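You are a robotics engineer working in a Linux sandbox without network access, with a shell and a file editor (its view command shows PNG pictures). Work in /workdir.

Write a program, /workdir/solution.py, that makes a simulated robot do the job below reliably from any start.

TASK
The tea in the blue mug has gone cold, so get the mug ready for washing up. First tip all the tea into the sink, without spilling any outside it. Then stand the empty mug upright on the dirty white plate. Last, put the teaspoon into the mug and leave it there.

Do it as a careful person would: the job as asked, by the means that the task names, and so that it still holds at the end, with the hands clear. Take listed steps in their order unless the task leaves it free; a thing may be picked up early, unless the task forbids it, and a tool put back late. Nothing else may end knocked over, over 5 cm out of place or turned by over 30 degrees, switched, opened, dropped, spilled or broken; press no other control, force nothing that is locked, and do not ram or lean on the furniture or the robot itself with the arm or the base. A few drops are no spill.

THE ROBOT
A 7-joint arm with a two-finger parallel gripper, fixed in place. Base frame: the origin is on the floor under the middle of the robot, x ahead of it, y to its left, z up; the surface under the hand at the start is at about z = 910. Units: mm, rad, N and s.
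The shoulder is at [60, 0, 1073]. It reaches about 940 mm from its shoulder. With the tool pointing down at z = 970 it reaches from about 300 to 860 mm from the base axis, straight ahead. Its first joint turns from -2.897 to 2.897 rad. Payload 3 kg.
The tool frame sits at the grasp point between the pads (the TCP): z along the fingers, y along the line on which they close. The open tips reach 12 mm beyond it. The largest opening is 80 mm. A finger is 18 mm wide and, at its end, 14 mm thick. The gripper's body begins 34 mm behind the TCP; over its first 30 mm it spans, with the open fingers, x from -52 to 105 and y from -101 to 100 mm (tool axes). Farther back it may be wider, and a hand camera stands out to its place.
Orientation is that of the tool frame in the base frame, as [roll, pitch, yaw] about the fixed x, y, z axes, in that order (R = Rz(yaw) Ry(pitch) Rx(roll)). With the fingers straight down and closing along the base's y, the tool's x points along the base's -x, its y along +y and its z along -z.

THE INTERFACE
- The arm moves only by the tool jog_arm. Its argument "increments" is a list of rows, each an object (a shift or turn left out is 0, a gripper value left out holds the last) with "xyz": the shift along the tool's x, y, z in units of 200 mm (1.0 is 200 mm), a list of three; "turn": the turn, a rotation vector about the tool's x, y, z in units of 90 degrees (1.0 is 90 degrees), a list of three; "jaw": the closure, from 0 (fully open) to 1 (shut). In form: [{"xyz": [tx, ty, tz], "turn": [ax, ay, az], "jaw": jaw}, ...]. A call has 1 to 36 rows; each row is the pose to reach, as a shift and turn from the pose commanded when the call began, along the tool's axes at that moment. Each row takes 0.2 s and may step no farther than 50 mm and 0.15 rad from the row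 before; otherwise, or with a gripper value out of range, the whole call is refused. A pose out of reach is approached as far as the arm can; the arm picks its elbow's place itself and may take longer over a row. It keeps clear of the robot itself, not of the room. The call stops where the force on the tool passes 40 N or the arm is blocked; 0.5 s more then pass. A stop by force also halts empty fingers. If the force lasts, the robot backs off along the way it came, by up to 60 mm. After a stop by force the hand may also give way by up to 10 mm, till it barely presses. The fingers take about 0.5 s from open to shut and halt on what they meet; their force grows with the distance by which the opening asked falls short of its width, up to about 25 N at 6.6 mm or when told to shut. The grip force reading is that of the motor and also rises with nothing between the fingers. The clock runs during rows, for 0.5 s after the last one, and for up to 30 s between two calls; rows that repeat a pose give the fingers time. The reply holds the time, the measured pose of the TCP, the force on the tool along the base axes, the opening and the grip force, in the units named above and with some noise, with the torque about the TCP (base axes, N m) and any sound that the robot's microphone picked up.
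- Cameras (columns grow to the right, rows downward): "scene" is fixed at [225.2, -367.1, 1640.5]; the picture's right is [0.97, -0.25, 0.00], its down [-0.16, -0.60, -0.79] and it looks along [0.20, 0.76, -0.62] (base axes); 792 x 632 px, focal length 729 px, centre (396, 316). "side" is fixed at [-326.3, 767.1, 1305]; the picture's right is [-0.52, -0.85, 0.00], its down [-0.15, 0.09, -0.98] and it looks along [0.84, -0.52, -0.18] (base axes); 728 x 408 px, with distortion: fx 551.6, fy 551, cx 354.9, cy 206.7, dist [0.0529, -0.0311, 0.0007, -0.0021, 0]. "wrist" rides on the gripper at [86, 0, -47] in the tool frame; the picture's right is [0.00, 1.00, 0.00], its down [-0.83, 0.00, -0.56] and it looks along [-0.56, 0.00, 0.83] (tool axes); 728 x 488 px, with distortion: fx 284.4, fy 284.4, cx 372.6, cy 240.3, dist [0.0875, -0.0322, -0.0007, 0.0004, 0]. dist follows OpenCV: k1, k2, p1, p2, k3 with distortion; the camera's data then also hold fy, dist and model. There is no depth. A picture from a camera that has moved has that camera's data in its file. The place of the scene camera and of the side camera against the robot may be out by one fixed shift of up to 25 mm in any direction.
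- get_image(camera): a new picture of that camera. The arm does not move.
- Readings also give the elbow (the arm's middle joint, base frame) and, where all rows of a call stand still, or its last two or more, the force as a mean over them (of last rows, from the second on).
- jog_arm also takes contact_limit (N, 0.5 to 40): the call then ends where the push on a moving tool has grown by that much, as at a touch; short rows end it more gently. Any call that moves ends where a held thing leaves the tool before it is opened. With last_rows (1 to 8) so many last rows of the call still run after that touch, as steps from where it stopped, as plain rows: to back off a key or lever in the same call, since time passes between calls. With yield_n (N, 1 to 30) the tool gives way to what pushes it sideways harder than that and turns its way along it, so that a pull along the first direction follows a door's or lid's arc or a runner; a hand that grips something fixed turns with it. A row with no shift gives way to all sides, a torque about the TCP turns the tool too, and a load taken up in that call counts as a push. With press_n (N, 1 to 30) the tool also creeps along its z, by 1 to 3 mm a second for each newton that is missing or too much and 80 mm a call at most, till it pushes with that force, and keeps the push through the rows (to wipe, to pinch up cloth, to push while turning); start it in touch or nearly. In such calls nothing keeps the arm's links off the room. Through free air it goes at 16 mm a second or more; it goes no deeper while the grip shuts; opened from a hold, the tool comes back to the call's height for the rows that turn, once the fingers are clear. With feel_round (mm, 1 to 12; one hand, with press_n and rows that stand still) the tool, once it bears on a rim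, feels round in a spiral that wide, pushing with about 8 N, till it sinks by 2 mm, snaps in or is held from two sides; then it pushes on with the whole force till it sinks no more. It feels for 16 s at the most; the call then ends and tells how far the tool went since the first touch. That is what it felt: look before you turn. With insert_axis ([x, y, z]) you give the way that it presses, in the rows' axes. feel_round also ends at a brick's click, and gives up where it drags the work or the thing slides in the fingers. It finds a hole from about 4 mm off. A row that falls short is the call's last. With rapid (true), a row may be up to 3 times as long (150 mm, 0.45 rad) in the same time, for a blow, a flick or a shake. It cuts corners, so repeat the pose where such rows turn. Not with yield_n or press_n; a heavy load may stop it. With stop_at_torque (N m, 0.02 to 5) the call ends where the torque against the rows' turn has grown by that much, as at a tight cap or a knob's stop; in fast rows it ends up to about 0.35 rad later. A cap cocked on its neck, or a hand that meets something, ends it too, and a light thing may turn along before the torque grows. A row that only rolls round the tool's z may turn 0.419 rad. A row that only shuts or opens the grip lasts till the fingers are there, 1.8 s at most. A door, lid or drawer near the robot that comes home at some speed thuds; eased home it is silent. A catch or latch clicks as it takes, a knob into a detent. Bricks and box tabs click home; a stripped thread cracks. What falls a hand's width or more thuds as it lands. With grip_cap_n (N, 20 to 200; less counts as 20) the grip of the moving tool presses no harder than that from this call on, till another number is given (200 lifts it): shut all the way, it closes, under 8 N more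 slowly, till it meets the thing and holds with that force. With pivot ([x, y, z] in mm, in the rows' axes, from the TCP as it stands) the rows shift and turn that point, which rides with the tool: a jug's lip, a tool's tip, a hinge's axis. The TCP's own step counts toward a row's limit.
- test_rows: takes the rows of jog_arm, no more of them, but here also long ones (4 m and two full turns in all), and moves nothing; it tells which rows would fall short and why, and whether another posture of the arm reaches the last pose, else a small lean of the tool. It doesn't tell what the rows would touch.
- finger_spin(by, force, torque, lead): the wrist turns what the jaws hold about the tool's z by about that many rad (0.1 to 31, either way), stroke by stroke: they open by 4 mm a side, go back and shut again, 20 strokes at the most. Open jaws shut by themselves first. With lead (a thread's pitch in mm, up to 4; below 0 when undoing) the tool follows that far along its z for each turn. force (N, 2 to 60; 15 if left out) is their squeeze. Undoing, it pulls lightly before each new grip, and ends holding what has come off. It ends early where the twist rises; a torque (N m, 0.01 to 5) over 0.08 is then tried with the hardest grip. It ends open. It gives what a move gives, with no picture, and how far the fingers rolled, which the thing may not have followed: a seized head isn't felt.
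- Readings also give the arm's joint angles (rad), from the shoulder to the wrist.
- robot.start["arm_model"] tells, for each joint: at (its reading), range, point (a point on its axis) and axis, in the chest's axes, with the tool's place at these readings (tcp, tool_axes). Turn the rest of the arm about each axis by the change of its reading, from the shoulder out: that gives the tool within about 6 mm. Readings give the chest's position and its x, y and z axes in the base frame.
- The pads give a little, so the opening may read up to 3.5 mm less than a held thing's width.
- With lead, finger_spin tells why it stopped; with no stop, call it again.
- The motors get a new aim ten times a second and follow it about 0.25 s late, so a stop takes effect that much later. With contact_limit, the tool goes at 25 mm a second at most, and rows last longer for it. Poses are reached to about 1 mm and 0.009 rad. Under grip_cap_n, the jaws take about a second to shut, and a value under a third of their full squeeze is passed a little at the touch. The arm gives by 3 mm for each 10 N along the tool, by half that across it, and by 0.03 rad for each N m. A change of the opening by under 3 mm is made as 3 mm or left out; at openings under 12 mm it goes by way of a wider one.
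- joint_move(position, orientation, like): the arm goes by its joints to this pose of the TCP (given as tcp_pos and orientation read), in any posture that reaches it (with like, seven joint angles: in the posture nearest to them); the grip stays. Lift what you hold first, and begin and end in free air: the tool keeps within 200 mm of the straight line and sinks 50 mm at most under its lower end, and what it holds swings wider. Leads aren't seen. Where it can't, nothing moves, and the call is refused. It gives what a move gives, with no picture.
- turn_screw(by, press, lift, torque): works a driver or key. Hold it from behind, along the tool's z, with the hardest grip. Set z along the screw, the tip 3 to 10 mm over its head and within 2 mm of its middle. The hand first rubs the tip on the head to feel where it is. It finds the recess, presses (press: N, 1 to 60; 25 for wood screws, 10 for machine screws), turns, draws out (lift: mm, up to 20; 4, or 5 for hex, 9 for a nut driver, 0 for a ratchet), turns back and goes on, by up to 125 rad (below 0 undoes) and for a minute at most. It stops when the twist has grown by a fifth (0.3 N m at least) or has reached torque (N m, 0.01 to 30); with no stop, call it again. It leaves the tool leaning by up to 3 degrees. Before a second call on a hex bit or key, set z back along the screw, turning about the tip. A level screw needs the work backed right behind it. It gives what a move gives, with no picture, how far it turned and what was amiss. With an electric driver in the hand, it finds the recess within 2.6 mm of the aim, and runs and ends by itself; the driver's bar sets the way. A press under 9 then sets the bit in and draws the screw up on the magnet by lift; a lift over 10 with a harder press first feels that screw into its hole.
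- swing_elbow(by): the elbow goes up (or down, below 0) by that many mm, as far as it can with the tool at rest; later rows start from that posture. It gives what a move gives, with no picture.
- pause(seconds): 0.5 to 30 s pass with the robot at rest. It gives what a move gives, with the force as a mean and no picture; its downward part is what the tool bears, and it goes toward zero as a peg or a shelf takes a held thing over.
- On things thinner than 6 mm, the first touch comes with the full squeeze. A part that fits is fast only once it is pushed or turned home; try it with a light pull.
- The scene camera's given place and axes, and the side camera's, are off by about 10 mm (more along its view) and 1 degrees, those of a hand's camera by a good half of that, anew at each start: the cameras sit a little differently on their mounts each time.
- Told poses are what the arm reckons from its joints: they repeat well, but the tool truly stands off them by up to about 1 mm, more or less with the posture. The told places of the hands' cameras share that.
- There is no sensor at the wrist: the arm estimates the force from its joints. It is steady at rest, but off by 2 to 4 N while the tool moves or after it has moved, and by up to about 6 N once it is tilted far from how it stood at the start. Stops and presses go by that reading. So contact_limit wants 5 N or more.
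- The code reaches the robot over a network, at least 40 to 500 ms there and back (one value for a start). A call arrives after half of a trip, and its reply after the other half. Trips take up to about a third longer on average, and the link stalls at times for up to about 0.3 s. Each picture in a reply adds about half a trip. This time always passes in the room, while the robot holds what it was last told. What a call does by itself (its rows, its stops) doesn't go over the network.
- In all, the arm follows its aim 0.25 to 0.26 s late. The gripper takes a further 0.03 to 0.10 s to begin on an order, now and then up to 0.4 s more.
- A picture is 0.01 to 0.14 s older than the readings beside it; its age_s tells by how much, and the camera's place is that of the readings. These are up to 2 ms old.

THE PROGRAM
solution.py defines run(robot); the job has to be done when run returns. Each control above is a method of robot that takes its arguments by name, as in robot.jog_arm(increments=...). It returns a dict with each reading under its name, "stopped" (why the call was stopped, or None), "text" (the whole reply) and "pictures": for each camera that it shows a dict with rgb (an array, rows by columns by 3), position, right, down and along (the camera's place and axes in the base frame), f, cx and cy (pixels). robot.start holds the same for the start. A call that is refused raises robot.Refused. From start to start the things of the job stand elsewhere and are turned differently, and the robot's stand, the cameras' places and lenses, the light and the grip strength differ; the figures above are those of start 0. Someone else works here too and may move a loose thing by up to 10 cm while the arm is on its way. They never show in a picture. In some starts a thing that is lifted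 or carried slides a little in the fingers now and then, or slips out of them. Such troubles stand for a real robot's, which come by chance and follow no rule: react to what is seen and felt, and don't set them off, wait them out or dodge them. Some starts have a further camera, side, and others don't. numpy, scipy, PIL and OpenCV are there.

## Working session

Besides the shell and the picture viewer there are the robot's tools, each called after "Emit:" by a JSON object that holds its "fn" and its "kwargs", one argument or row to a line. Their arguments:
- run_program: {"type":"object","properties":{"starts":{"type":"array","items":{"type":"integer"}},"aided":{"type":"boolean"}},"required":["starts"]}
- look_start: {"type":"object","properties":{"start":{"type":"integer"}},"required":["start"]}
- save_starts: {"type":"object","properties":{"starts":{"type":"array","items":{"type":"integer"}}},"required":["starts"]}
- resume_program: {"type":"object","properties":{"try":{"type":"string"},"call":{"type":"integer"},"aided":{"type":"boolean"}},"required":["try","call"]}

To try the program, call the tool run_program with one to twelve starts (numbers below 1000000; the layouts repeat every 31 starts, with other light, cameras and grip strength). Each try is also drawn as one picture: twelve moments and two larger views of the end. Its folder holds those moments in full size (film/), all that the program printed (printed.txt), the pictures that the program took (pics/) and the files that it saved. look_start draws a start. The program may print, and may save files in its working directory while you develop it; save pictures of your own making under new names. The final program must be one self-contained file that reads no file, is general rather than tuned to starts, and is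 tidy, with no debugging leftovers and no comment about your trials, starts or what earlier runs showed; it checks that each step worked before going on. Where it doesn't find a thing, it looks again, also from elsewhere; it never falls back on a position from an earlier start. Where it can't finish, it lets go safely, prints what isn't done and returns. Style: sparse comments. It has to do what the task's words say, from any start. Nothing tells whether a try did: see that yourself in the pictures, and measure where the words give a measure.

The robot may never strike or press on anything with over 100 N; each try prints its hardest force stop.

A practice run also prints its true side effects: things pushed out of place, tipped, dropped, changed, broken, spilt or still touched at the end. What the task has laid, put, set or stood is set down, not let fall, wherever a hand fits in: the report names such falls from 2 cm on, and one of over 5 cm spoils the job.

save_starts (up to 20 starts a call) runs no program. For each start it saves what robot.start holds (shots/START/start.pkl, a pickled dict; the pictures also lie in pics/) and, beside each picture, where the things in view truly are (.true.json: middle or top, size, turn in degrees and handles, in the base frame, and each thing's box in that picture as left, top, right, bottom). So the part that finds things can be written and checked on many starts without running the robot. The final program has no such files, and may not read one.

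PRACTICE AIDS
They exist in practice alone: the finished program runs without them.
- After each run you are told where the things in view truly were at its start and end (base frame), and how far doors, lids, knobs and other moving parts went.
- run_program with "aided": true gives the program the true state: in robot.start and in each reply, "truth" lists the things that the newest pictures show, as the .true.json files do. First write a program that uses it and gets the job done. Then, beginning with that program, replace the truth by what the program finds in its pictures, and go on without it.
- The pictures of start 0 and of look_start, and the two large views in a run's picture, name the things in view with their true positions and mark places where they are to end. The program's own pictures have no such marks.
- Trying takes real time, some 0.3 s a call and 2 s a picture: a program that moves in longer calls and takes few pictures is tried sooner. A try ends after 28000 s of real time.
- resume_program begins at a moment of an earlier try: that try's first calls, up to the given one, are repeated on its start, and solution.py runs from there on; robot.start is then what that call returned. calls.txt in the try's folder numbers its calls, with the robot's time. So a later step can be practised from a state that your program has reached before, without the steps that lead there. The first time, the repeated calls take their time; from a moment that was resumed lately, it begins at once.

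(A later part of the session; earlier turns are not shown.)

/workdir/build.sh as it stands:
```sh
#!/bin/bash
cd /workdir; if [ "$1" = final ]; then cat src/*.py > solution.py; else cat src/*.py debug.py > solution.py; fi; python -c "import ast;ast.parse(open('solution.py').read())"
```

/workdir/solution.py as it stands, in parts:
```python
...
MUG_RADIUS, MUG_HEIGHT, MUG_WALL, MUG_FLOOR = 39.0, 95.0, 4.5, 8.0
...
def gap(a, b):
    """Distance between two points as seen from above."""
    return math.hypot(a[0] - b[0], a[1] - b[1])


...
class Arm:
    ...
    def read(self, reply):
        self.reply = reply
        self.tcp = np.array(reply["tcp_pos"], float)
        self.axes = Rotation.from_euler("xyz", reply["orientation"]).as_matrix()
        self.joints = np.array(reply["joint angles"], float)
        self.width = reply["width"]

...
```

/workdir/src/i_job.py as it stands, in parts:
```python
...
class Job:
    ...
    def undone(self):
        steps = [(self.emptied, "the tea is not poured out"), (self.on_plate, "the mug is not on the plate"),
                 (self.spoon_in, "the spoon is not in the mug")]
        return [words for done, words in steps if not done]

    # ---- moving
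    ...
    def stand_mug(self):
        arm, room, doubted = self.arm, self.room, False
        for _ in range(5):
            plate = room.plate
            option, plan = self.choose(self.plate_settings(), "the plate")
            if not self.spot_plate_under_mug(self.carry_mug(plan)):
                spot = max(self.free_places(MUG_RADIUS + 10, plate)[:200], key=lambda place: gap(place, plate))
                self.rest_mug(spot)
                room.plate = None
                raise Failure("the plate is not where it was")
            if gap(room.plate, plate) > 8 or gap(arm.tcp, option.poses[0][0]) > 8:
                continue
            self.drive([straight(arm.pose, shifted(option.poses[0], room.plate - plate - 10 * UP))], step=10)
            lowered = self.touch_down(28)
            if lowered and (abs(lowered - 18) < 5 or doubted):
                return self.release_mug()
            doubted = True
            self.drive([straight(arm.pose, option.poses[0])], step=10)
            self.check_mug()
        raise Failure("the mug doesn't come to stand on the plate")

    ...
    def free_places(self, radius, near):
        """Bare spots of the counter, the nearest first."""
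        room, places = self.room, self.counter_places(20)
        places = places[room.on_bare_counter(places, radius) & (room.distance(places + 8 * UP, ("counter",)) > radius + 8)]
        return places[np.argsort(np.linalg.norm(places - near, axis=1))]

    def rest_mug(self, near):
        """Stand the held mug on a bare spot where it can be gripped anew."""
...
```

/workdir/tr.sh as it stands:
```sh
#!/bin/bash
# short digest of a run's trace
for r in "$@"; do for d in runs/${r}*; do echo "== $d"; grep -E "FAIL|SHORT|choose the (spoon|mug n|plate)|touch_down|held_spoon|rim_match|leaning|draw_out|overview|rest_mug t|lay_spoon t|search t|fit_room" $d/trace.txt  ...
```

```bash
cd /workdir && cat src/d_view.py src/e_sink.py src/f_mug.py
```

```text
# ---------------------------------------------------------------- pictures

class View:
    """A picture with its camera. A wrist picture also knows the tool's pose and hides the fingers."""

    def __init__(self, picture, tool=None, opening=0.0):
        self.rgb = np.asarray(picture["rgb"], np.float32)
        self.told = np.array(picture["position"], float), np.array([picture[k] for k in ("right", "down", "along")], float)
        self.origin, self.axes = self.told
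        self.focal = np.array([picture["f"], picture.get("fy", picture["f"])], float)
        self.centre = np.array([picture["cx"], picture["cy"]], float)
        self.lens = np.array(picture.get("dist", np.zeros(5)), float)
        self.tool, self.opening = tool, opening
        self.open = np.ones(self.rgb.shape[:2], np.float32)
        if tool is not None:
            self.hide_fingers()
        self.make_maps()

    def remount(self, mount):
        """Apply a correction of the camera's mounting: a shift in mm and a turn in degrees, in its own axes."""
        self.origin = self.told[0] + mount[:3] @ self.told[1]
        self.axes = turned(mount[3:] * DEG) @ self.told[1]
        return self

    def make_maps(self):
        smooth = cv2.GaussianBlur(self.rgb, (0, 0), 0.8)
        level = smooth.mean(2)
        plain = (np.ptp(smooth, axis=2) < 0.4 * level) & (level > np.median(level)) & (level < 240)
        cast = np.median(smooth[plain] / level[plain][:, None], axis=0) if plain.sum() > 500 else np.ones(3)
        red, green, blue = np.moveaxis(smooth / cast, 2, 0).astype(np.float32)
        self.light = np.log(level + 8)
        self.blue = (blue - red) / (blue + red + 10)
        self.red = (red - green) / (red + green + 16)

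    def hide(self, points, margin):
        pixels = self.project(points).reshape(-1, 2)
        pixels = pixels[pixels[:, 0] > -1e3]
        if len(pixels) > 2:
            outline = cv2.convexHull(np.round(pixels).astype(np.int32))
            cv2.fillConvexPoly(self.open, outline, 0)
            cv2.polylines(self.open, [outline], True, 0, 2 * margin)

    def without(self, things):
        """A copy in which these things, each given by its points, are hidden too."""
        view = copy.copy(self)
        view.open = self.open.copy()
        for points in things:
            view.hide(points, 4)
        return view

    def hide_fingers(self):
        tcp, axes = self.tool
        half = self.opening / 2
        for sign in (-1, 1):
            tip = grid([-9, 9], sign * (half + np.array([0, 13])), [-8, 12])
            root = grid([-11, 11], sign * (half + np.array([8, 27])), [-38])
            self.hide(tcp + tip @ axes.T, 9)
            self.hide(tcp + np.vstack([tip[:, :, 0].reshape(-1, 3), root.reshape(-1, 3)]) @ axes.T, 9)

    def project(self, points):
        seen = (np.asarray(points, float) - self.origin) @ self.axes.T
        depth = np.maximum(seen[..., 2], 1e-3)
        x, y = np.clip(seen[..., 0] / depth, -9, 9), np.clip(seen[..., 1] / depth, -9, 9)
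        k1, k2, p1, p2, k3 = self.lens
        square = x * x + y * y
        r2 = np.minimum(square, 2.4)
        scale = 1 + r2 * (k1 + r2 * (k2 + r2 * k3))
        bent = np.stack([x * scale + 2 * p1 * x * y + p2 * (r2 + 2 * x * x),
                         y * scale + 2 * p2 * x * y + p1 * (r2 + 2 * y * y)], -1)
        return np.where(((seen[..., 2] > 1) & (square < 9))[..., None], self.centre + self.focal * bent, -1e4)

    def pick(self, image, pixels):
        flat = pixels.reshape(-1, 2).astype(np.float32)
        padded = np.pad(flat, ((0, -len(flat) % 1024), (0, 0))).reshape(-1, 1024, 2)
        values = cv2.remap(image, padded[..., 0], padded[..., 1], cv2.INTER_LINEAR, borderMode=cv2.BORDER_REPLICATE)
        return values.reshape(-1)[:len(flat)].reshape(pixels.shape[:-1])

    def visible(self, pixels):
        inside = ((pixels > 1) & (pixels < np.array(self.open.shape[::-1]) - 2)).all(-1)
        return inside & (self.pick(self.open, pixels) > 0.99)

    def sample(self, image, points):
        """The image's values at these points of the room, and whether each is in sight."""
        pixels = self.project(points)
        return self.pick(image, pixels), self.visible(pixels)


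def slope(image, sigma):
    """Gradient per cell, as the last axis."""
    return np.stack([ndimage.gaussian_filter(image, sigma, order=order) for order in ((1, 0), (0, 1))], -1)


# ---------------------------------------------------------------- finding the sink

def kitchen_lines(spacing):
    """Points on the edges of sink and counter: x, y, the axis across the edge and a weight."""
    lines = [(-500, SIDE_WALL, FRONT_EDGE, 1, 1.0), (FLANGE[2], SIDE_WALL, BACK_WALL, 1, 0.4),
             (FRONT_EDGE, BACK_WALL, SIDE_WALL, 0, 0.4)]
    for (x0, y0, x1, y1), corner in ((FLANGE, 20), (BASIN, 45)):
        lines += [(x0 + corner, x1 - corner, y, 1, 1.0) for y in (y0, y1)]
        lines += [(y0 + corner, y1 - corner, x, 0, 1.0) for x in (x0, x1)]
    return np.array([(t, at, axis, weight) if axis else (at, t, axis, weight)
                     for start, end, at, axis, weight in lines for t in np.arange(start, end, spacing)])


def counter_edges(view, points, cell):
    """Edge strength (0 to 1) and direction of a picture laid onto the counter."""
    light, seen = view.sample(view.light, points)
    seen = ndimage.binary_erosion(seen & (np.linalg.norm(points - view.origin, axis=-1) < 1700), iterations=3)
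    gradient = slope(light, 1.0) / cell
    size = np.linalg.norm(gradient, axis=-1)
    return np.minimum(size / 0.012, 1) * seen, np.arctan2(gradient[..., 1], gradient[..., 0])


def guess_room(views):
    """Search all places and turns of the kitchen; each view may be off by a few cells."""
    cell, reach = 8.0, 1400
    ticks = np.arange(-reach, reach, cell / 2)
    edges = [counter_edges(view, grid(ticks, ticks, [COUNTER + 2])[:, :, 0], cell / 2) for view in views]
    size = len(ticks) // 2
    shrink = lambda image: cv2.resize(image.astype(np.float32), (size, size), interpolation=cv2.INTER_AREA)
    bins = np.arange(0, 180, 3) * DEG
    spectra = []
    for strength, direction in edges:
        maps = np.array([shrink(strength * np.exp(12 * (np.cos(2 * (direction - b)) - 1))) for b in bins])
        maps -= 1.5 * maps.mean(0)
        spectra.append(np.fft.rfft2(ndimage.gaussian_filter(maps, (0, 0.8, 0.8)), s=(512, 512)).astype(np.complex64))
    lines, best = kitchen_lines(cell), (-math.inf, None)
    near = np.linalg.norm(grid(ticks[::2], ticks[::2]), axis=-1) < 1000
    for k in range(2 * len(bins)):
        yaw = k * 3 * DEG
        cells = np.round(lines[:, :2] @ turned([0, 0, yaw])[:2, :2].T / cell).astype(int) % 512
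        stencils = np.zeros((2, 512, 512), np.float32)
        np.add.at(stencils, (lines[:, 2].astype(int), *cells.T), lines[:, 3])
        stencils = np.fft.rfft2(stencils).conj()
        total = 0
        for view, spectrum in zip(views, spectra):
            match = np.fft.irfft2(spectrum[k % 60] * stencils[0] + spectrum[(k + 30) % 60] * stencils[1])[:size, :size]
            total = total + 0.2 * match + cv2.dilate(match, np.ones((7, 7) if view.tool is None else (2, 2)))
        total = np.where(near, total, -math.inf)
        i, j = np.unravel_index(total.argmax(), total.shape)
        if total[i, j] > best[0]:
            best = total[i, j], Room(ticks[2 * i] + cell / 4, ticks[2 * j] + cell / 4, yaw)
    return best[1]


def fit_room(views, room, reach=40):
    """Refine the kitchen's place; also gives the share of the sink's outline that shows as an edge."""
    cell, corner = 2.0, np.array([-600, -420])
    points = room.world(grid(np.arange(-600, 1000, cell), np.arange(-420, 400, cell), [2])[:, :, 0])
    maps = np.zeros((2,) + points.shape[:2], np.float32)
    for view in views:
        strength, direction = counter_edges(view, points, cell)
        maps += [strength * np.cos(direction) ** 8, strength * np.sin(direction) ** 8]
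    maps = ndimage.gaussian_filter(maps / len(views), (0, 1.5, 1.5))
    lines = kitchen_lines(10)

    def found(x, y, yaw):
        cells = (lines[:, :2] @ turned([0, 0, yaw])[:2, :2].T + np.stack([x, y], -1)[..., None, :] - corner) / cell
        i, j = np.moveaxis(np.clip(np.round(cells).astype(int), 0, np.array(maps.shape[1:]) - 1), -1, 0)
        return maps[lines[:, 2].astype(int), i, j]

    x, y = np.moveaxis(grid(*[np.arange(-reach, reach + 1, cell)] * 2), -1, 0)
    yaws = np.arange(-1, 1.01, 0.08) * reach * 0.1 * DEG
    scores = np.array([found(x, y, yaw) @ lines[:, 3] for yaw in yaws])
    k, i, j = np.unravel_index(scores.argmax(), scores.shape)
    sink = (np.abs(lines[:, 0]) <= FLANGE[2]) & (lines[:, 1] > FRONT_EDGE) & (lines[:, 1] < BACK_WALL)
    support = np.mean(found(x[i, j], y[i, j], yaws[k])[sink] > 0.2 / len(views))
    return Room(*room.world([x[i, j], y[i, j], 0])[:2], room.yaw + yaws[k]), support


# ---------------------------------------------------------------- fitting outlines

def edge_steps(view, points, tangents, reach, blue):
    """Search across each edge of an outline: blue must end toward its right, any other contrast may go either way."""
    pixels = view.project(points)
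    along = view.project(points + tangents) - pixels
    normals = along[:, ::-1] * [-1, 1] / (np.linalg.norm(along, axis=1, keepdims=True) + 1e-9)
    lines = pixels[:, None] + np.arange(-reach - 1, reach + 1.1, 0.5)[:, None] * normals[:, None]
    values = view.pick(view.blue if blue else view.light, lines)
    steps = values[:, :-4] - values[:, 4:]
    return lines[:, 2:-2], normals, steps / 0.05 if blue else np.abs(steps) / 0.08, view.visible(lines[:, [0, -1]]).all(1)


def edge_support(views, outline, params, blue, reach=2, least=20):
    """Share of the outline in sight that shows as an edge."""
    found = []
    for view in views:
        _, _, steps, seen = edge_steps(view, *outline(params, view)[:2], reach, blue)
        found.append(np.clip(steps.max(1), 0, 1)[seen & outline(params, view)[2]])
    found = np.concatenate(found)
    return found.sum() / max(len(found), least)


def fit_outline(views, outline, start, spread, reaches, blue):
    """outline(params, view) gives edge points, their tangents and which of them face the camera."""
    params = start = np.array(start, float)
    for reach in reaches:
        targets = []
        for view in views:
            points, tangents, facing = outline(params, view)
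            lines, normals, steps, seen = edge_steps(view, points, tangents, reach, blue)
            rows = np.arange(len(steps))
            best = (steps * (1 - 0.5 * np.linspace(-1, 1, steps.shape[1]) ** 2)).argmax(1)
            targets.append((lines[rows, best], normals, np.clip(steps[rows, best] - 0.2, 0, 1) * (seen & facing)))

        def misfit(p):
            parts = [(p - start) / spread]
            for view, (pixels, normals, weights) in zip(views, targets):
                points = outline(p, view)[0]
                off = ((view.project(points) - pixels) * normals).sum(1)
                parts.append(0.5 * weights * off / (1 + (off / (0.4 * reach)) ** 2) ** 0.4)
            return np.concatenate(parts)

        params = least_squares(misfit, params, x_scale=spread, max_nfev=6, diff_step=None).x
    return params


# ---------------------------------------------------------------- finding the mug

def mug_outline(mug, eye):
    sight = eye - mug.foot
    height = sight @ mug.axis
    near = unit(sight - height * mug.axis)
    side = np.cross(mug.axis, near)
    distance = max(sight @ near, 1.0)
    limit = math.acos(min(MUG_RADIUS / distance, 1))

    def ring(angles, radius, level, sign):
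        out = np.outer(np.cos(angles), near) + np.outer(np.sin(angles), side)
        return mug.foot + radius * out + np.outer(level * np.ones(len(angles)), mug.axis), sign * np.cross(mug.axis, out)

    round_, levels = np.arange(-175, 180, 10) * DEG, np.linspace(12, 88, 12)
    from_above = height - MUG_HEIGHT > 0.4 * distance
    parts = [(*ring(round_, MUG_RADIUS - 0.9, MUG_HEIGHT - 0.5, -1), from_above | (np.abs(round_) < limit)),
             (*ring(round_, MUG_RADIUS + 0.8, MUG_HEIGHT - 1, 1), from_above & (np.abs(round_) > limit + 0.2)),
             (*ring(np.linspace(-0.85, 0.85, 16) * limit, MUG_RADIUS - 1.5, 3, 1), np.full(16, limit > 0.5))]
    for sign in (-1, 1):
        points = ring(np.full(12, sign * limit), MUG_RADIUS - 0.4, levels, 1)[0]
        parts.append((points, np.tile(sign * mug.axis, (12, 1)), np.full(12, limit > 0.5)))
    return [np.concatenate(part) for part in zip(*parts)]


def search_mug(views, places):
    """The place where an upright blue wall shows best, with no blue round it or in its opening."""
    wall = grid(np.linspace(-55, 55, 5) * DEG, [MUG_RADIUS], [15, 40, 65, 85]).reshape(-1, 3)
    other = np.vstack([grid([-85 * DEG, 85 * DEG], [52], [20, 50, 80]).reshape(-1, 3),
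                       grid([-0.6, 0, 0.6], [56], [0]).reshape(-1, 3), grid([0, 2, 4], [15], [MUG_HEIGHT]).reshape(-1, 3)])
    total, weight = np.zeros(len(places)), np.zeros(len(places))
    for view in views:
        sight = view.origin - places
        toward = np.arctan2(sight[:, 1], sight[:, 0])[:, None]
        means = []
        for angle, radius, level in (wall.T, other.T):
            offsets = np.stack([radius * np.cos(toward + angle), radius * np.sin(toward + angle), level + 0 * toward], -1)
            blue, seen = view.sample(view.blue, places[:, None] + offsets)
            means += [(np.clip(blue / 0.2, 0, 1) * seen).sum(1) / np.maximum(seen.sum(1), 1), seen.mean(1)]
        share = means[1] * np.clip(np.hypot(*sight[:, :2].T) / 40 - 1, 0, 1)
        total, weight = total + share * (means[0] - means[2]), weight + share
    scores = total / (weight + 0.25)
    return places[scores.argmax()], scores.max()


def standing_mug(views, foot):
    """Fit an upright mug at the level of foot: its foot and its support."""
    outline = lambda params, view: mug_outline(Mug(at_height(params, foot[2]), UP, None), view.origin)
    params = fit_outline(views, outline, foot[:2], [30, 30], (14, 9, 5, 3, 3), True)
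    return at_height(params, foot[2]), edge_support(views, outline, params, True)


def fit_mount(views, foot, mounts):
    """Fit the mug together with the wrist camera's mounting, from these first guesses: foot, mount and support."""
    def outline(params, view):
        return mug_outline(Mug(at_height(params, foot[2]), UP, None), view.remount(params[2:]).origin)

    fits = [fit_outline(views, outline, [*foot[:2], *mount], [30, 30, 6, 6, 7, 0.6, 0.6, 0.6], (14, 9, 5, 3, 3), True)
            for mount in mounts]
    supports = [edge_support(views, outline, params, True) for params in fits]
    best = fits[np.argmax(supports)]
    return at_height(best, foot[2]), best[2:], max(supports)


def find_ear(views, foot):
    """The side of the mug where blue shows beyond its body, or failing that, the side that no view shows."""
    angles = np.arange(0, 360, 4) * DEG
    points = np.array([ear_points(Mug(foot, UP, heading(a))) for a in angles])
    total = np.zeros(len(angles))
    for view in views:
        blue, seen = view.sample(view.blue, points)
        sight = points - view.origin
        beyond = view.origin + sight[:, :, None] * np.linspace(0.4, 2.0, 60)[:, None]
        body = cylinder_distance(beyond.reshape(-1, 3), foot, UP, MUG_RADIUS, MUG_HEIGHT).reshape(beyond.shape[:3]).min(2) < 3
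        total += ((np.clip(blue / 0.2, 0, 1) - 0.35) * (seen & ~body)).sum(1)
    return heading(angles[ndimage.gaussian_filter1d(total, 1.5, mode="wrap").argmax()])
```

```bash
cd /workdir && cat src/g_flat.py src/g_more_clutter.py src/h_held.py
```

```text
# ---------------------------------------------------------------- finding plate and spoon

class Floorplan:
    """Pictures laid onto a level over the counter, in cells of 2 mm along the kitchen's axes."""

    def __init__(self, views, room, height, contrast, near=None, reach=230):
        low, high = np.array([BASIN[2] - 30, FRONT_EDGE - 30]), np.array([SIDE_WALL, BACK_WALL])
        if near is not None:
            middle = np.clip(room.local(near)[:2], low, high)
            low, high = np.maximum(low, middle - reach), np.minimum(high, middle + reach)
        points = room.world(grid(*[a + np.arange(2 * int((b - a) / 2)) for a, b in zip(low, high)], [height])[:, :, 0])
        halve = lambda image: (image[::2, ::2] + image[1::2, ::2] + image[::2, 1::2] + image[1::2, 1::2]) / 4
        total, count = 0, 0
        for view in views:
            pixels = view.project(points)
            light = view.pick(view.light, pixels)
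            gradient = slope(light, 0.8) @ [1, 1j]
            size = np.abs(gradient) + 1e-9
            sharp = np.clip(size / contrast - 0.3, 0, 1)
            odd = np.abs(light - (cv2.medianBlur((light * 45).astype(np.uint8), 61) + 0.5) / 45)
            maps = (sharp * (gradient / size) ** 2, 0.6 * sharp + 0.4 * np.clip(odd / 0.2 - 0.25, 0, 1),
                    view.pick(view.blue, pixels) > 0.15, view.pick(view.red, pixels) > 0.12)
            weight = ndimage.binary_erosion(view.visible(pixels), iterations=3) \
                * np.minimum(350 / np.linalg.norm(points - view.origin, axis=-1), 1) ** 4
            total, count = total + np.array([halve(weight * m) for m in maps]), count + halve(weight)
        total /= np.maximum(count, 0.01)
        self.places, self.seen = halve(points) - UP * height, count > 0.01
        # edges: strength times exp(2i * direction); busy: sharp, or unlike what lies round it.
        self.edges, (self.busy, self.blue, self.red) = total[0], total[1:].real

    @staticmethod
    def correlate(image, offsets, weights=1.0):
        """For each cell, the weighted mean of the image at these offsets (mm) from it."""
        cells = np.round(offsets[:, :2] / 2).astype(int)
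        half = np.abs(cells).max(0) + 2
        stencil = np.zeros(2 * half + 1, np.float32)
        np.add.at(stencil, tuple((cells + half).T), weights / len(offsets))
        return cv2.filter2D(image.astype(np.float32), -1, cv2.GaussianBlur(stencil, (0, 0), 0.6), borderType=cv2.BORDER_CONSTANT)

    def match(self, points, tangents):
        across = -(tangents[:, 0] + 1j * tangents[:, 1]) ** 2
        return self.correlate(self.edges.real, points, across.real) + self.correlate(self.edges.imag, points, across.imag)

    @staticmethod
    def peaks(scores, count, apart):
        cells = np.argwhere((scores == ndimage.maximum_filter(scores, apart)) & (scores > 0.05))
        return [tuple(cell) for cell in cells[np.argsort(-scores[tuple(cells.T)])[:count]]]


def plate_outline(centre):
    angles = np.arange(0, 360, 3) * DEG
    out = np.c_[np.cos(angles), np.sin(angles), 0 * angles]
    return centre + PLATE_RADIUS * out + UP * (PLATE_HEIGHT - 1), np.cross(UP, out), np.ones(len(out), bool)


def fit_plate(views, centre):
    outline = lambda params, view: plate_outline(at_height(params, COUNTER))
    params = fit_outline(views, outline, centre[:2], [10, 10], (6, 4, 3), False)
    return at_height(params, COUNTER), edge_support(views, outline, params, False, least=45)


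def find_plate(views, room, near=None):
    """The plate's middle and how well its rim shows. It is a plain ring; a red smear counts for it."""
    plan = Floorplan(views, room, PLATE_HEIGHT - 1, 0.015, near)
    rim, tangents, _ = plate_outline(np.zeros(3))
    scores = plan.match(rim, tangents) - 0.25 * plan.correlate(np.abs(plan.edges), 0.7 * rim)
    scores = scores * (1 + 0.3 * ndimage.maximum_filter(plan.red, 25)) * room.on_counter(plan.places, 50)
    fits = [(*fit_plate(views, plan.places[cell]), scores[cell]) for cell in plan.peaks(scores, 3, 15)]
    return max(fits, key=lambda fit: fit[1] + fit[2], default=(None, 0))[:2]


def spoon_outline(end, axis, face=UP, margin=0.0):
    """Both sides of a spoon whose hollow looks toward face; the first half of the points is the handle's."""
    along = np.r_[np.linspace(2, 90, 20), 117.5 - 22.5 * np.cos(np.linspace(0.15, 3.0, 20))]
    side = np.cross(face, axis)

    def edge(at):
        half, level = (np.interp(at, SPOON_SHAPE[:, 0], SPOON_SHAPE[:, k]) for k in (1, 2))
        middle = end + np.outer(at, axis) + np.outer(level, face)
        return np.stack([middle + np.outer(sign * (half + margin), side) for sign in (-1, 1)], 1).reshape(-1, 3)

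    tangents = edge(along + 1) - edge(along - 1)
    return edge(along), tangents / np.linalg.norm(tangents, axis=1, keepdims=True), np.ones(80, bool)


def find_spoons(views, room, near=None):
    """Places where a spoon may lie, the likeliest first, each with its score."""
    plan = Floorplan(views, room, 8, 0.08, near)
    x, y = np.moveaxis(room.local(plan.places)[..., :2], -1, 0)
    telling = plan.seen & room.on_counter(plan.places, 6) & (np.abs(np.maximum(x - FLANGE[2], FLANGE[1] - y) + 2) > 8)
    telling &= ~ndimage.binary_dilation(ndimage.binary_opening(np.maximum(plan.blue, plan.red) > 0.5, iterations=3), iterations=2)
    busy, plan.edges = (plan.busy - 0.3) * telling, plan.edges * telling

    def contrast(*parts):
        offsets = np.vstack([points for points, _ in parts])
        return plan.correlate(busy, offsets, np.concatenate([[w * len(offsets) / len(p)] * len(p) for p, w in parts]))

    yaws, scores = np.arange(0, 360, 3) * DEG, []
    for yaw in yaws:
        axis = heading(yaw)
        edge, inner, core, outer = (spoon_outline(-70 * axis, axis, margin=m) for m in (0, -2, -8, 10))
        handle = contrast((inner[0][:40], 1), (outer[0][:38], -0.8), (np.outer([-90, -84, -79], axis), -0.2))
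        bowl = contrast((np.vstack([inner[0][48:72], core[0][48:72]]), 0.7), (outer[0][42:], -0.5), (np.outer([79, 84, 90], axis), -0.2))
        bowl += plan.match(edge[0][40:], edge[1][40:])
        scores.append(np.sqrt(np.maximum(handle, 0)) * np.maximum(bowl, 0))
    scores = np.array(scores) * room.on_counter(plan.places)
    found = []
    for cell in plan.peaks(scores.max(0), 4, 31):
        axis = heading(room.yaw + yaws[scores[:, cell[0], cell[1]].argmax()])
        found.append((Spoon(plan.places[cell] - 70 * axis, axis), scores[:, cell[0], cell[1]].max()))
    return found


# ---------------------------------------------------------------- finding what else stands about

def depth_points(view, others):
    """Points on the sharp detail of a picture, from pictures taken a little to its side with the same turn."""
    rays = np.pad((grid(*map(np.arange, view.open.shape))[..., ::-1] - view.centre) / view.focal, ((0, 0), (0, 0), (0, 1)), constant_values=1)
    rays = rays @ view.axes

    def straightened(other):
        pixels = other.project(other.origin + 100 * rays)
        image = np.stack([other.pick(m, pixels) for m in (other.light, 2 * other.red, other.blue)], -1)
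        return image - cv2.GaussianBlur(image, (0, 0), 3), other.visible(pixels).astype(np.float32)

    window = lambda image: cv2.blur(image, (7, 7))
    (image, seen), pairs = straightened(view), [straightened(other) for other in others]
    detail = window(np.abs(image).sum(2))
    cells = np.nonzero((detail > 0.02) & (np.abs(image).sum(2) > detail) & (window(seen) > 0.99))
    nearness = np.arange(1 / 1100, 1 / 140, 6e-5)
    costs = np.zeros((len(nearness), len(cells[0])), np.float32)
    for other, (second, second_seen) in zip(others, pairs):
        baseline = view.axes[:2] @ (other.origin - view.origin) * view.focal
        for k, shift in enumerate(np.outer(nearness, baseline)):
            moved = lambda picture: cv2.warpAffine(picture, np.c_[np.eye(2), shift], seen.shape[::-1])
            cost = window(cv2.absdiff(image, moved(second)) @ np.ones(3, np.float32))[cells] / detail[cells]
            costs[k] += np.where(moved(second_seen)[cells] > 0.99, np.minimum(cost, 1), 0.7)
    best, columns = np.clip(costs.argmin(0), 1, len(nearness) - 2), np.arange(costs.shape[1])
    before, least, after = (costs[best + k, columns] for k in (-1, 0, 1))
    rival = np.where(np.abs(np.arange(len(nearness))[:, None] - best) > 3, costs, 9).min(0)
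    depth = 1 / (nearness[best] + 3e-5 * np.clip((before - after) / (before + after - 2 * least + 1e-6), -1, 1))
    return (view.origin + rays[cells] * depth[:, None])[(least < 1.25) & (rival - least > 0.2)]


def raised_points(view, others, room):
    """The points that stand out from the counter; blue ones count from lower down."""
    points = depth_points(view, others)
    points = points[room.on_counter(points, 12)]
    blue = view.sample(view.blue, points)[0] > 0.2
    flat = np.abs(points[:, 2] - COUNTER) < 14
    points[:, 2] -= np.percentile(points[flat, 2], 35) - COUNTER if flat.sum() > 100 else 0
    return points[points[:, 2] > COUNTER + np.where(blue, 5, 19)]


def find_clutter(points, room):
    """Groups the raised points that the room doesn't explain into things, each filled down to the counter."""
    points = points[room.distance(points, ("counter", "clutter")) > 15]
    points = points[cKDTree(points).query_ball_point(points, 8, return_length=True) > 14]
    corner = room.origin[:2] - 1500
    tops = np.zeros((600, 600))
    np.maximum.at(tops, tuple(np.clip(np.round((points[:, :2] - corner) / 5).astype(int), 0, 599).T), points[:, 2])
    labels, count = ndimage.label(ndimage.binary_dilation(tops > 0))
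    groups = [np.argwhere((labels == k + 1) & (tops > 0)) for k in range(count)]
    return [np.array([(*(corner + 5 * cell), z) for cell in cells for z in np.arange(tops[tuple(cell)], COUNTER, -8)])
            for cells in groups if len(cells) >= 20]


# ---------------------------------------------------------------- things in the hand, and checks

def in_room(thing, pose):
    """A mug or spoon given in the tool's frame, in the robot's frame."""
    return type(thing)(pose[0] + pose[1] @ thing[0], *(pose[1] @ v for v in thing[1:]))


def in_tool(thing, pose):
    return type(thing)(pose[1].T @ (thing[0] - pose[0]), *(pose[1].T @ v for v in thing[1:]))


def held_mug(view, gripped):
    """The mug in the tool's frame, allowing for a slide and a swivel since it was gripped, and its support."""
    def posed(params):
        slide, shift, swivel, sag = params
        turn = turned([sag * DEG, swivel * DEG, 0])
        return Mug(turn @ (gripped.foot + [shift, 0, slide]), turn @ gripped.axis, turn @ gripped.ear)

    def outline(params, view):
        mug = in_room(posed(params), view.tool)
        points, tangents, facing = mug_outline(mug, view.origin)
        ear = ear_points(mug) - view.origin
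        sight = points - view.origin
        beside = np.linalg.norm(np.cross(sight[:, None], ear), axis=2) / np.linalg.norm(sight, axis=1)[:, None]
        return points, tangents, facing & (beside.min(1) > 11)

    def blue_over_rim(params):
        mug = in_room(posed(params), view.tool)
        points = mug_outline(mug, view.origin)[0][13:23] + 2.5 * mug.axis
        blue, seen = view.sample(view.blue, points)
        return seen.any() and np.median(blue[seen]) > 0.07

    fits = []
    for slides in np.arange(-4, 44, 2).reshape(4, -1):
        start = max(((slide, 0, swivel, 0) for slide in slides for swivel in range(-24, 25, 3)),
                    key=lambda params: edge_support([view], outline, params, True, reach=6) - 0.003 * abs(params[2]))
        params = fit_outline([view], outline, start, [3, 1.5, 2, 1.5], (12, 7, 4, 3), True)
        fits.append((params, edge_support([view], outline, params, True, reach=3)))
    params, support = max(fits, key=lambda fit: fit[1] - 0.003 * abs(fit[0][0]) - 0.005 * abs(fit[0][2]))
    while params[0] > 0 and blue_over_rim(params):
        params[0] -= 1
    return posed(params), support


def outline_matcher(view, sigma):
    """Scores outlines against the picture's sharp edges."""
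    gradient = slope(view.light, 0.7) @ [1j, 1]
    size = np.abs(gradient) + 1e-9
    edges = np.clip(size / 0.04 - 0.25, 0, 1) * (gradient / size) ** 2
    maps = [cv2.GaussianBlur(part.astype(np.float32), (0, 0), sigma) for part in (edges.real, edges.imag)]

    def score(points, tangents):
        pixels = view.project(points)
        along = (view.project(points + tangents) - pixels) @ [1, 1j]
        along = along / (np.abs(along) + 1e-9)
        match = -((view.pick(maps[0], pixels) + 1j * view.pick(maps[1], pixels)) * along.conj() ** 2).real
        seen = view.visible(pixels)
        return (match * seen).sum(-1) / np.maximum(seen.sum(-1), 0.6 * seen.shape[-1])

    return score


def held_spoon(view, gripped, along):
    """The spoon in the tool's frame, allowing for a slide, a droop and a roll since it was gripped, and its score."""
    score, (tcp, axes) = outline_matcher(view, 2.0), view.tool
    on_edge = view.opening < 3.5
    forward = np.array([1.0, 0, 0])
    points, tangents, _ = spoon_outline(-along * forward, forward)
    points[:, 2] -= np.interp(along, SPOON_SHAPE[:, 0], SPOON_SHAPE[:, 2])
    if on_edge:
        points[41::2, 2] -= 0.62 * np.abs(points[41::2, 1])
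        points[:, 1] = 0
        tangents = np.gradient(points.reshape(-1, 2, 3), axis=0).reshape(-1, 3)
        tangents /= np.linalg.norm(tangents, axis=1, keepdims=True)
    pivot = gripped.end + along * gripped.axis
    frame = np.array([gripped.axis, [0, -1, 0], np.cross(gripped.axis, [0, -1, 0])]).T
    slides = np.arange(-12, 31, 2)
    best = (-math.inf,)
    for roll, droop, yaw in itertools.product((90, -90) if on_edge else (0,), range(-16, 71, 2), np.arange(-5, 5.1, 1)):
        turn = frame @ turned([0, droop * DEG, 0]) @ turned([0, 0, yaw * DEG]) @ turned([roll * DEG, 0, 0]) \
            @ turned([0, 10 * DEG * on_edge, 0])
        shapes = pivot + (points + slides[:, None, None] * forward) @ turn.T
        sides = [score(tcp + shapes[:, k::2] @ axes.T, tangents[k::2] @ turn.T @ axes.T) for k in (40, 41)]
        scores = np.sqrt(np.prod(np.maximum(sides, 0), axis=0))
        likely = scores * (0.7 + 0.3 * np.exp(-(droop / 8) ** 2 - (slides / 8) ** 2))
        k = likely.argmax()
        if likely[k] > best[0]:
            best = likely[k], scores[k], shapes[k, :2].mean(0), shapes[k, -2:].mean(0)
    return Spoon(best[2], unit(best[3] - best[2])), best[1]


def rim_match(view, mug):
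    """How well the mug's rim shows within a few mm of its place, or None if too little of it is in sight."""
    out = np.array([heading(a) for a in np.arange(0, 360, 4) * DEG])
    rim = mug.foot + UP * MUG_HEIGHT + (MUG_RADIUS - 2) * out
    seen = view.visible(view.project(rim))
    if seen.sum() < 25:
        return None
    shifts = grid(np.arange(-5, 5.1, 0.5), np.arange(-5, 5.1, 0.5), [0]).reshape(-1, 1, 3)
    return outline_matcher(view, 1.5)(rim[seen] + shifts, np.cross(UP, out[seen])).max()


def shows_tea(view, mug):
    """Whether the mug's floor looks redder than its inner wall."""
    ring = np.array([heading(a) for a in np.arange(0, 360, 10) * DEG])
    floor = mug.foot + UP * MUG_FLOOR + np.vstack([8 * ring, 18 * ring])
    wall = mug.foot + UP * (MUG_HEIGHT - 12) + (MUG_RADIUS - MUG_WALL) * ring
    warm = [np.percentile(view.sample(view.red, points)[0], 75) for points in (floor, wall)]
    return warm[0] - warm[1] > 0.08


def leaning_spoon(view, mug):
    """The best match for a spoon that stands in the mug with its handle over the rim, flat or on edge, and its score."""
    angle, skew, rise, half = grid(np.arange(0, 360, 2) * DEG, np.arange(-30, 31, 5) * DEG, np.radians([56, 64, 72]),
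                                   [1.1, 2.4, 3.7]).reshape(-1, 4).T
    level = lambda angles: np.c_[np.cos(angles), np.sin(angles), 0 * angles]
    rim = mug.foot + UP * MUG_HEIGHT + (MUG_RADIUS - MUG_WALL - 1) * level(angle)
    out = level(angle + skew) * np.cos(rise)[:, None] + np.outer(np.sin(rise), UP)
    across = np.cross(out, rim - view.origin)
    size = np.linalg.norm(across, axis=1)
    line = rim[:, None] + np.linspace(-30, 30, 21)[:, None] * out[:, None]
    score = outline_matcher(view, 1.2)
    scores = np.minimum(*(score(line + sign * (across * (half / size)[:, None])[:, None], out[:, None]) for sign in (-1, 1)))
    scores *= size / np.linalg.norm(rim - view.origin, axis=1) > math.sin(28 * DEG)
    best = scores.argmax()
    return Spoon(rim[best] + 40 * out[best], -out[best]), scores[best]
```

```bash
cd /workdir && grep SHORT runs/023_start19*/trace.txt | cut -c1-600; W=150 N=60 ./tr.sh 023_start20 023_start24 023_start28
```

```text
28    SHORT {'step': 3, 'contact_limit': 6} goal [459.6 295.  916.8] tcp [458.9 295.7 924.8] [2.25, -0.27, -1.73, 2.64, -0.34, 0.1, -3.39] | joints allow a turn about the tool's z of: [6.283, -0.873] / stops so far: 1, the hardest at 40 N / stopped in row 10: the force on the tool passed its limit at 40 N (the readings are from after the stop); the commanded pose is now the measured one
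== runs/023_start20
1 fit_room [266. 778.5 910. ] 0.64
9 fit_room [258.9 777. 910. ] 0.80
9 choose the mug n=16 cost 0.3 legs 1 clear 20
20 choose the plate n=36 cost 0.6 legs 2 clear 14
25 FAIL in stand_mug the mug slid in the fingers tcp [533. -27.7 100.5] w 4.3
25 rest_mug t 146.2
25 touch_down 19.199999999999932 z 992.1
26 choose the mug n=16 cost 0.0 legs 1 clear 20
31 choose the plate n=36 cost 0.0 legs 2 clear 14
34 touch_down 16.800000000000068 z 983.4
36 leaning_spoon 0.13
37 choose the spoon n=16 cost 1.0 legs 1 clear 28 (along=42, pitch=25, opening=32)
39 touch_down 17.5 z 925.2
40 held_spoon [-3.9 -3.5 11.1] 0.37 w6.6
40 SHORT {} goal [ 457.8 536.6 1038.9] tcp [ 458. 537. 1036.8] [0.48, 0.25, 0.43, 2.01, 0.71, 0.5, -1.31] | joints allow a turn about the tool's z of:
40 FAIL in take_spoon the spoon left the fingers tcp [310.4 -29.6 126.8] w 0.0
41 leaning_spoon 0.09
42 overview t 240.6
46 draw_out_spoon t 273.8
46 choose the spoon n=312 cost -2.0 legs 2 clear 33
46 touch_down 34.299999999999955 z 933.2
47 overview t 294.6
51 choose the spoon n=24 cost 0.9 legs 1 clear 28 (along=42, pitch=25, opening=32)
53 touch_down 17.600000000000023 z 925.1
54 held_spoon [-0.9 0. -2.9] 0.45 w6.4
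55 held_spoon [ 0.3 -1.7 -6. ] 0.42 w6.4
55 rim_match 0.5638636750694914
56 leaning_spoon 0.31
== runs/023_start24
1 fit_room [258. 711.7 910. ] 0.81
9 fit_room [258.1 708.8 910. ] 0.83
9 choose the mug n=16 cost 0.8 legs 1 clear 20
18 choose the plate n=36 cost 0.8 legs 2 clear 14
23 touch_down 13.300000000000068 z 987.3
25 leaning_spoon 0.05
26 choose the spoon n=24 cost 2.7 legs 1 clear 21 (along=42, pitch=25, opening=32)
29 choose the spoon n=24 cost 0.7 legs 1 clear 28 (along=42, pitch=25, opening=32)
31 touch_down 17.5 z 925.2
32 held_spoon [1.1 3.5 1.9] 0.34 w6.5
33 held_spoon [-49.6 15.8 72.8] 0.56 w1.2
33 SHORT {'step': 36} goal [ 563.7 185.7 1159. ] tcp [ 558.7 188.5 1159. ] [1.01, -0.23, -0.59, 2.1, -0.18, 1.07, 0.22] | joints allow a turn about th
33 FAIL in put_in_spoon the spoon left the fingers tcp [ 579.5 -159. 249. ] w 0.0
34 leaning_spoon 0.43
== runs/023_start28
1 fit_room [255.2 781.3 910. ] 0.74
9 fit_room [260.8 778.5 910. ] 0.82
9 choose the mug n=17 cost 0.5 legs 1 clear 20
19 choose the plate n=36 cost 0.3 legs 2 clear 14
24 touch_down 11.699999999999932 z 988.7
25 choose the plate n=36 cost 0.0 legs 1 clear 14
26 touch_down 11.600000000000023 z 988.3
28 leaning_spoon 0.11
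29 choose the spoon n=3 cost 3.9 legs 1 clear 6 (along=42, pitch=12, opening=32)
31 touch_down 16.399999999999977 z 925.1
31 SHORT {'step': 18} goal [536.3 586.5 966.1] tcp [536. 586.4 965.5] [0.89, 0.83, 0.07, 1.09, -0.26, 1.29, -1.23] | joints allow a turn about the too
31 FAIL in take_spoon the spoon left the fingers tcp [330.5 58.1 55.5] w 0.0
32 leaning_spoon 0.06
33 choose the spoon n=1 cost 5.1 legs 1 clear 5 (along=50, pitch=12, opening=22)
35 touch_down 17.5 z 925.0
35 SHORT {'step': 18} goal [542.9 584.8 966.2] tcp [542.9 584.8 966.2] [0.86, 0.83, 0.12, 1.08, -0.31, 1.29, -1.26] | joints allow a turn about the to
35 FAIL in take_spoon the spoon left the fingers tcp [336.5 61.8 56.2] w 0.0
36 leaning_spoon 0.09
37 draw_out_spoon t 214.4
37 choose the spoon n=312 cost -1.6 legs 1 clear 24
37 touch_down 35.0 z 932.4
38 choose the spoon n=22 cost 0.7 legs 1 clear 18 (along=42, pitch=25, opening=32)
40 touch_down 15.700000000000045 z 926.0
41 held_spoon [1.2 3.5 1.9] 0.32 w6.0
42 held_spoon [-2.5 14.2 2.6] 0.51 w1.2
43 held_spoon [-2.3 12.5 2.7] 0.52 w1.2
43 rim_match None
43 FAIL in put_in_spoon the spoon left the fingers tcp [ 542.9 -217. 155.2] w 0.0
44 leaning_spoon 0.57
```

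```bash
cd /workdir && cat pic.py; python pic.py 023_20:55,023_20:54,023_24:32,023_24:33,023_28:42,023_28:43; ls runs/023_start20*
```

```text
from dev import *
ims=[];lab=[]
for a in sys.argv[1:]:
    run,i=a.split(':'); run=glob.glob(f'runs/{run.split("_")[0]}_start{run.split("_")[1]}')[0][5:]
    L=load_run(run)
    for k in i.split(','):
        e=L[int(k)-1]; im=cv2.imread(e['file']); im=(255*(im/255)**0.75).astype(np.uint8); ims.append(im); lab.append(f'{run}:{k} {e["tag"]}')
mont(ims,'v/pic.png',3 if len(ims)>4 else 2,640 if len(ims)>4 else 728,lab)
calls.txt
clutter.pkl
film
film.png
log.pkl
model.pkl
pics
printed.txt
solution.py
trace.txtTraceback (most recent call last):
  File "/workdir/pic.py", line 4, in <module>
    run,i=a.split(':'); run=glob.glob(f'runs/{run.split("_")[0]}_start{run.split("_")[1]}')[0][5:]
    ^^^^^
ValueError: too many values to unpack (expected 2)
```

```bash
cd /workdir && python pic.py 023_20:55,56 023_24:33,34 023_28:43,44; cat runs/023_start20/printed.txt | tail -20
```

```text
Setback: the mug slid in the fingers
Setback: the spoon left the fingers
```

View /workdir/v/pic.png

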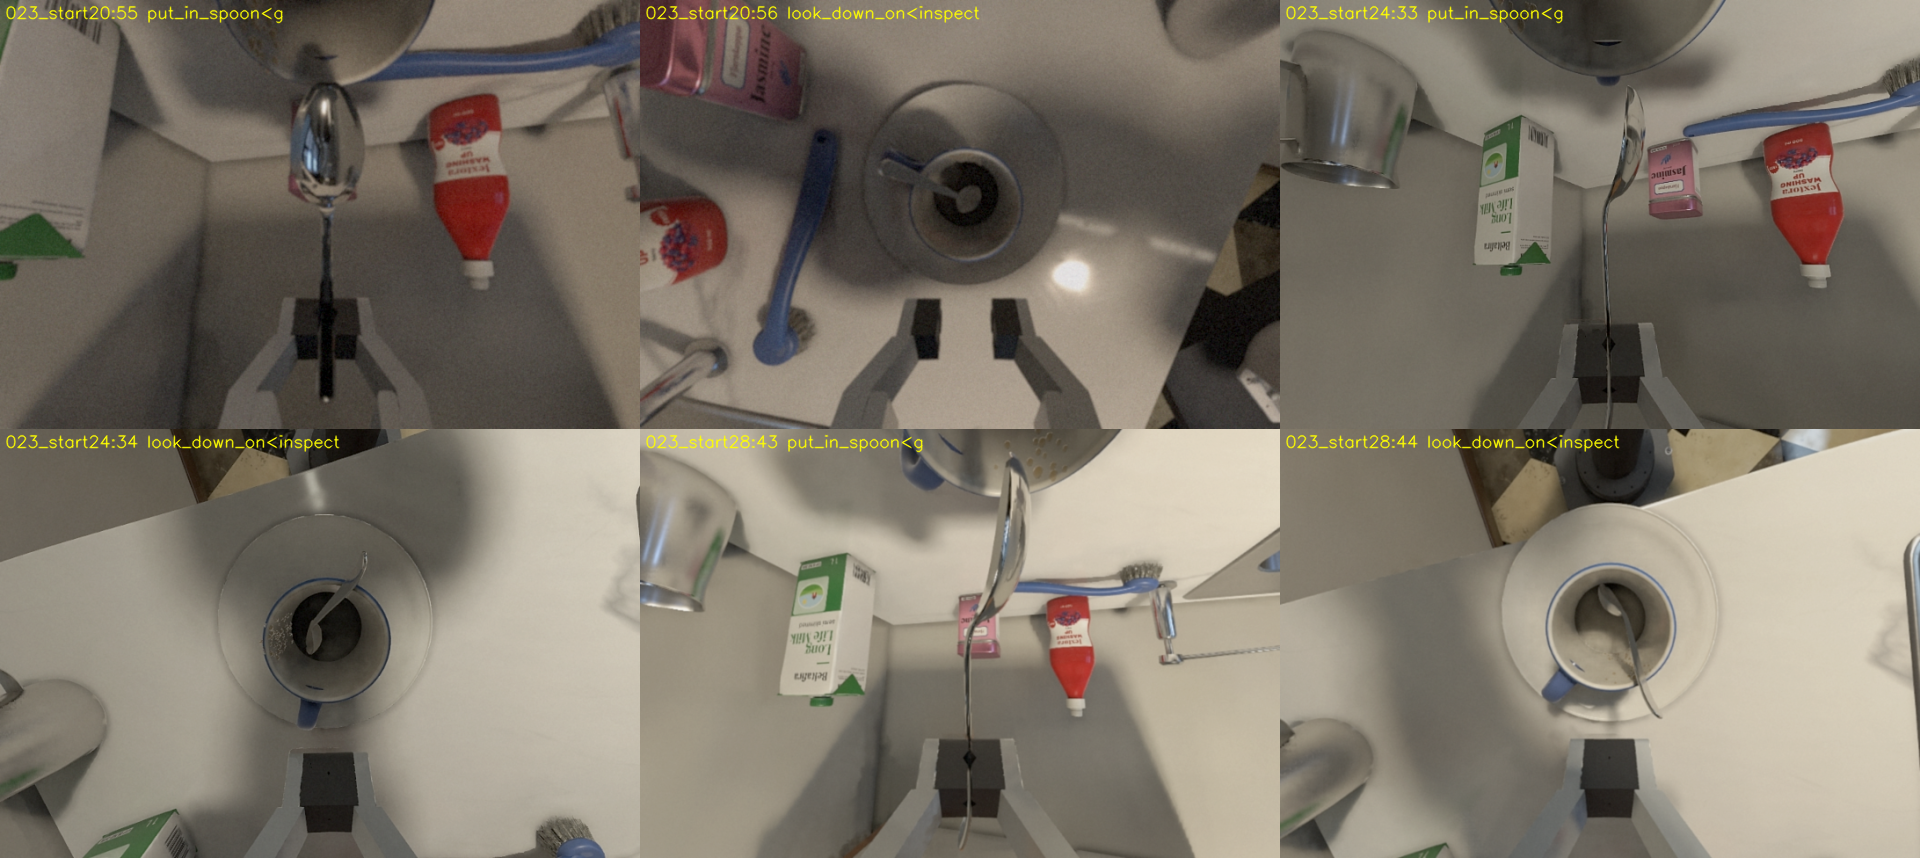

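```bash
cd /workdir && python - <<'E'
p='src/i_job.py'; s=open(p).read()
s=s.replace('''        return [words for done, words in steps if not done]
''','''        return [words for done, words in steps if not done] or ["the hand is not drawn back"]
''')
s=s.replace('''                spot = max(self.free_places(MUG_RADIUS + 10, plate)[:200], key=lambda place: gap(place, plate))
                self.rest_mug(spot)
''','''                self.rest_mug(max(self.free_places(MUG_RADIUS + 10, plate)[:200], key=lambda place: gap(place, plate), default=plate))
''')
open(p,'w').write(s)
E
./build.sh && awk 'length>130' solution.py | wc -l
```

```text
14
```

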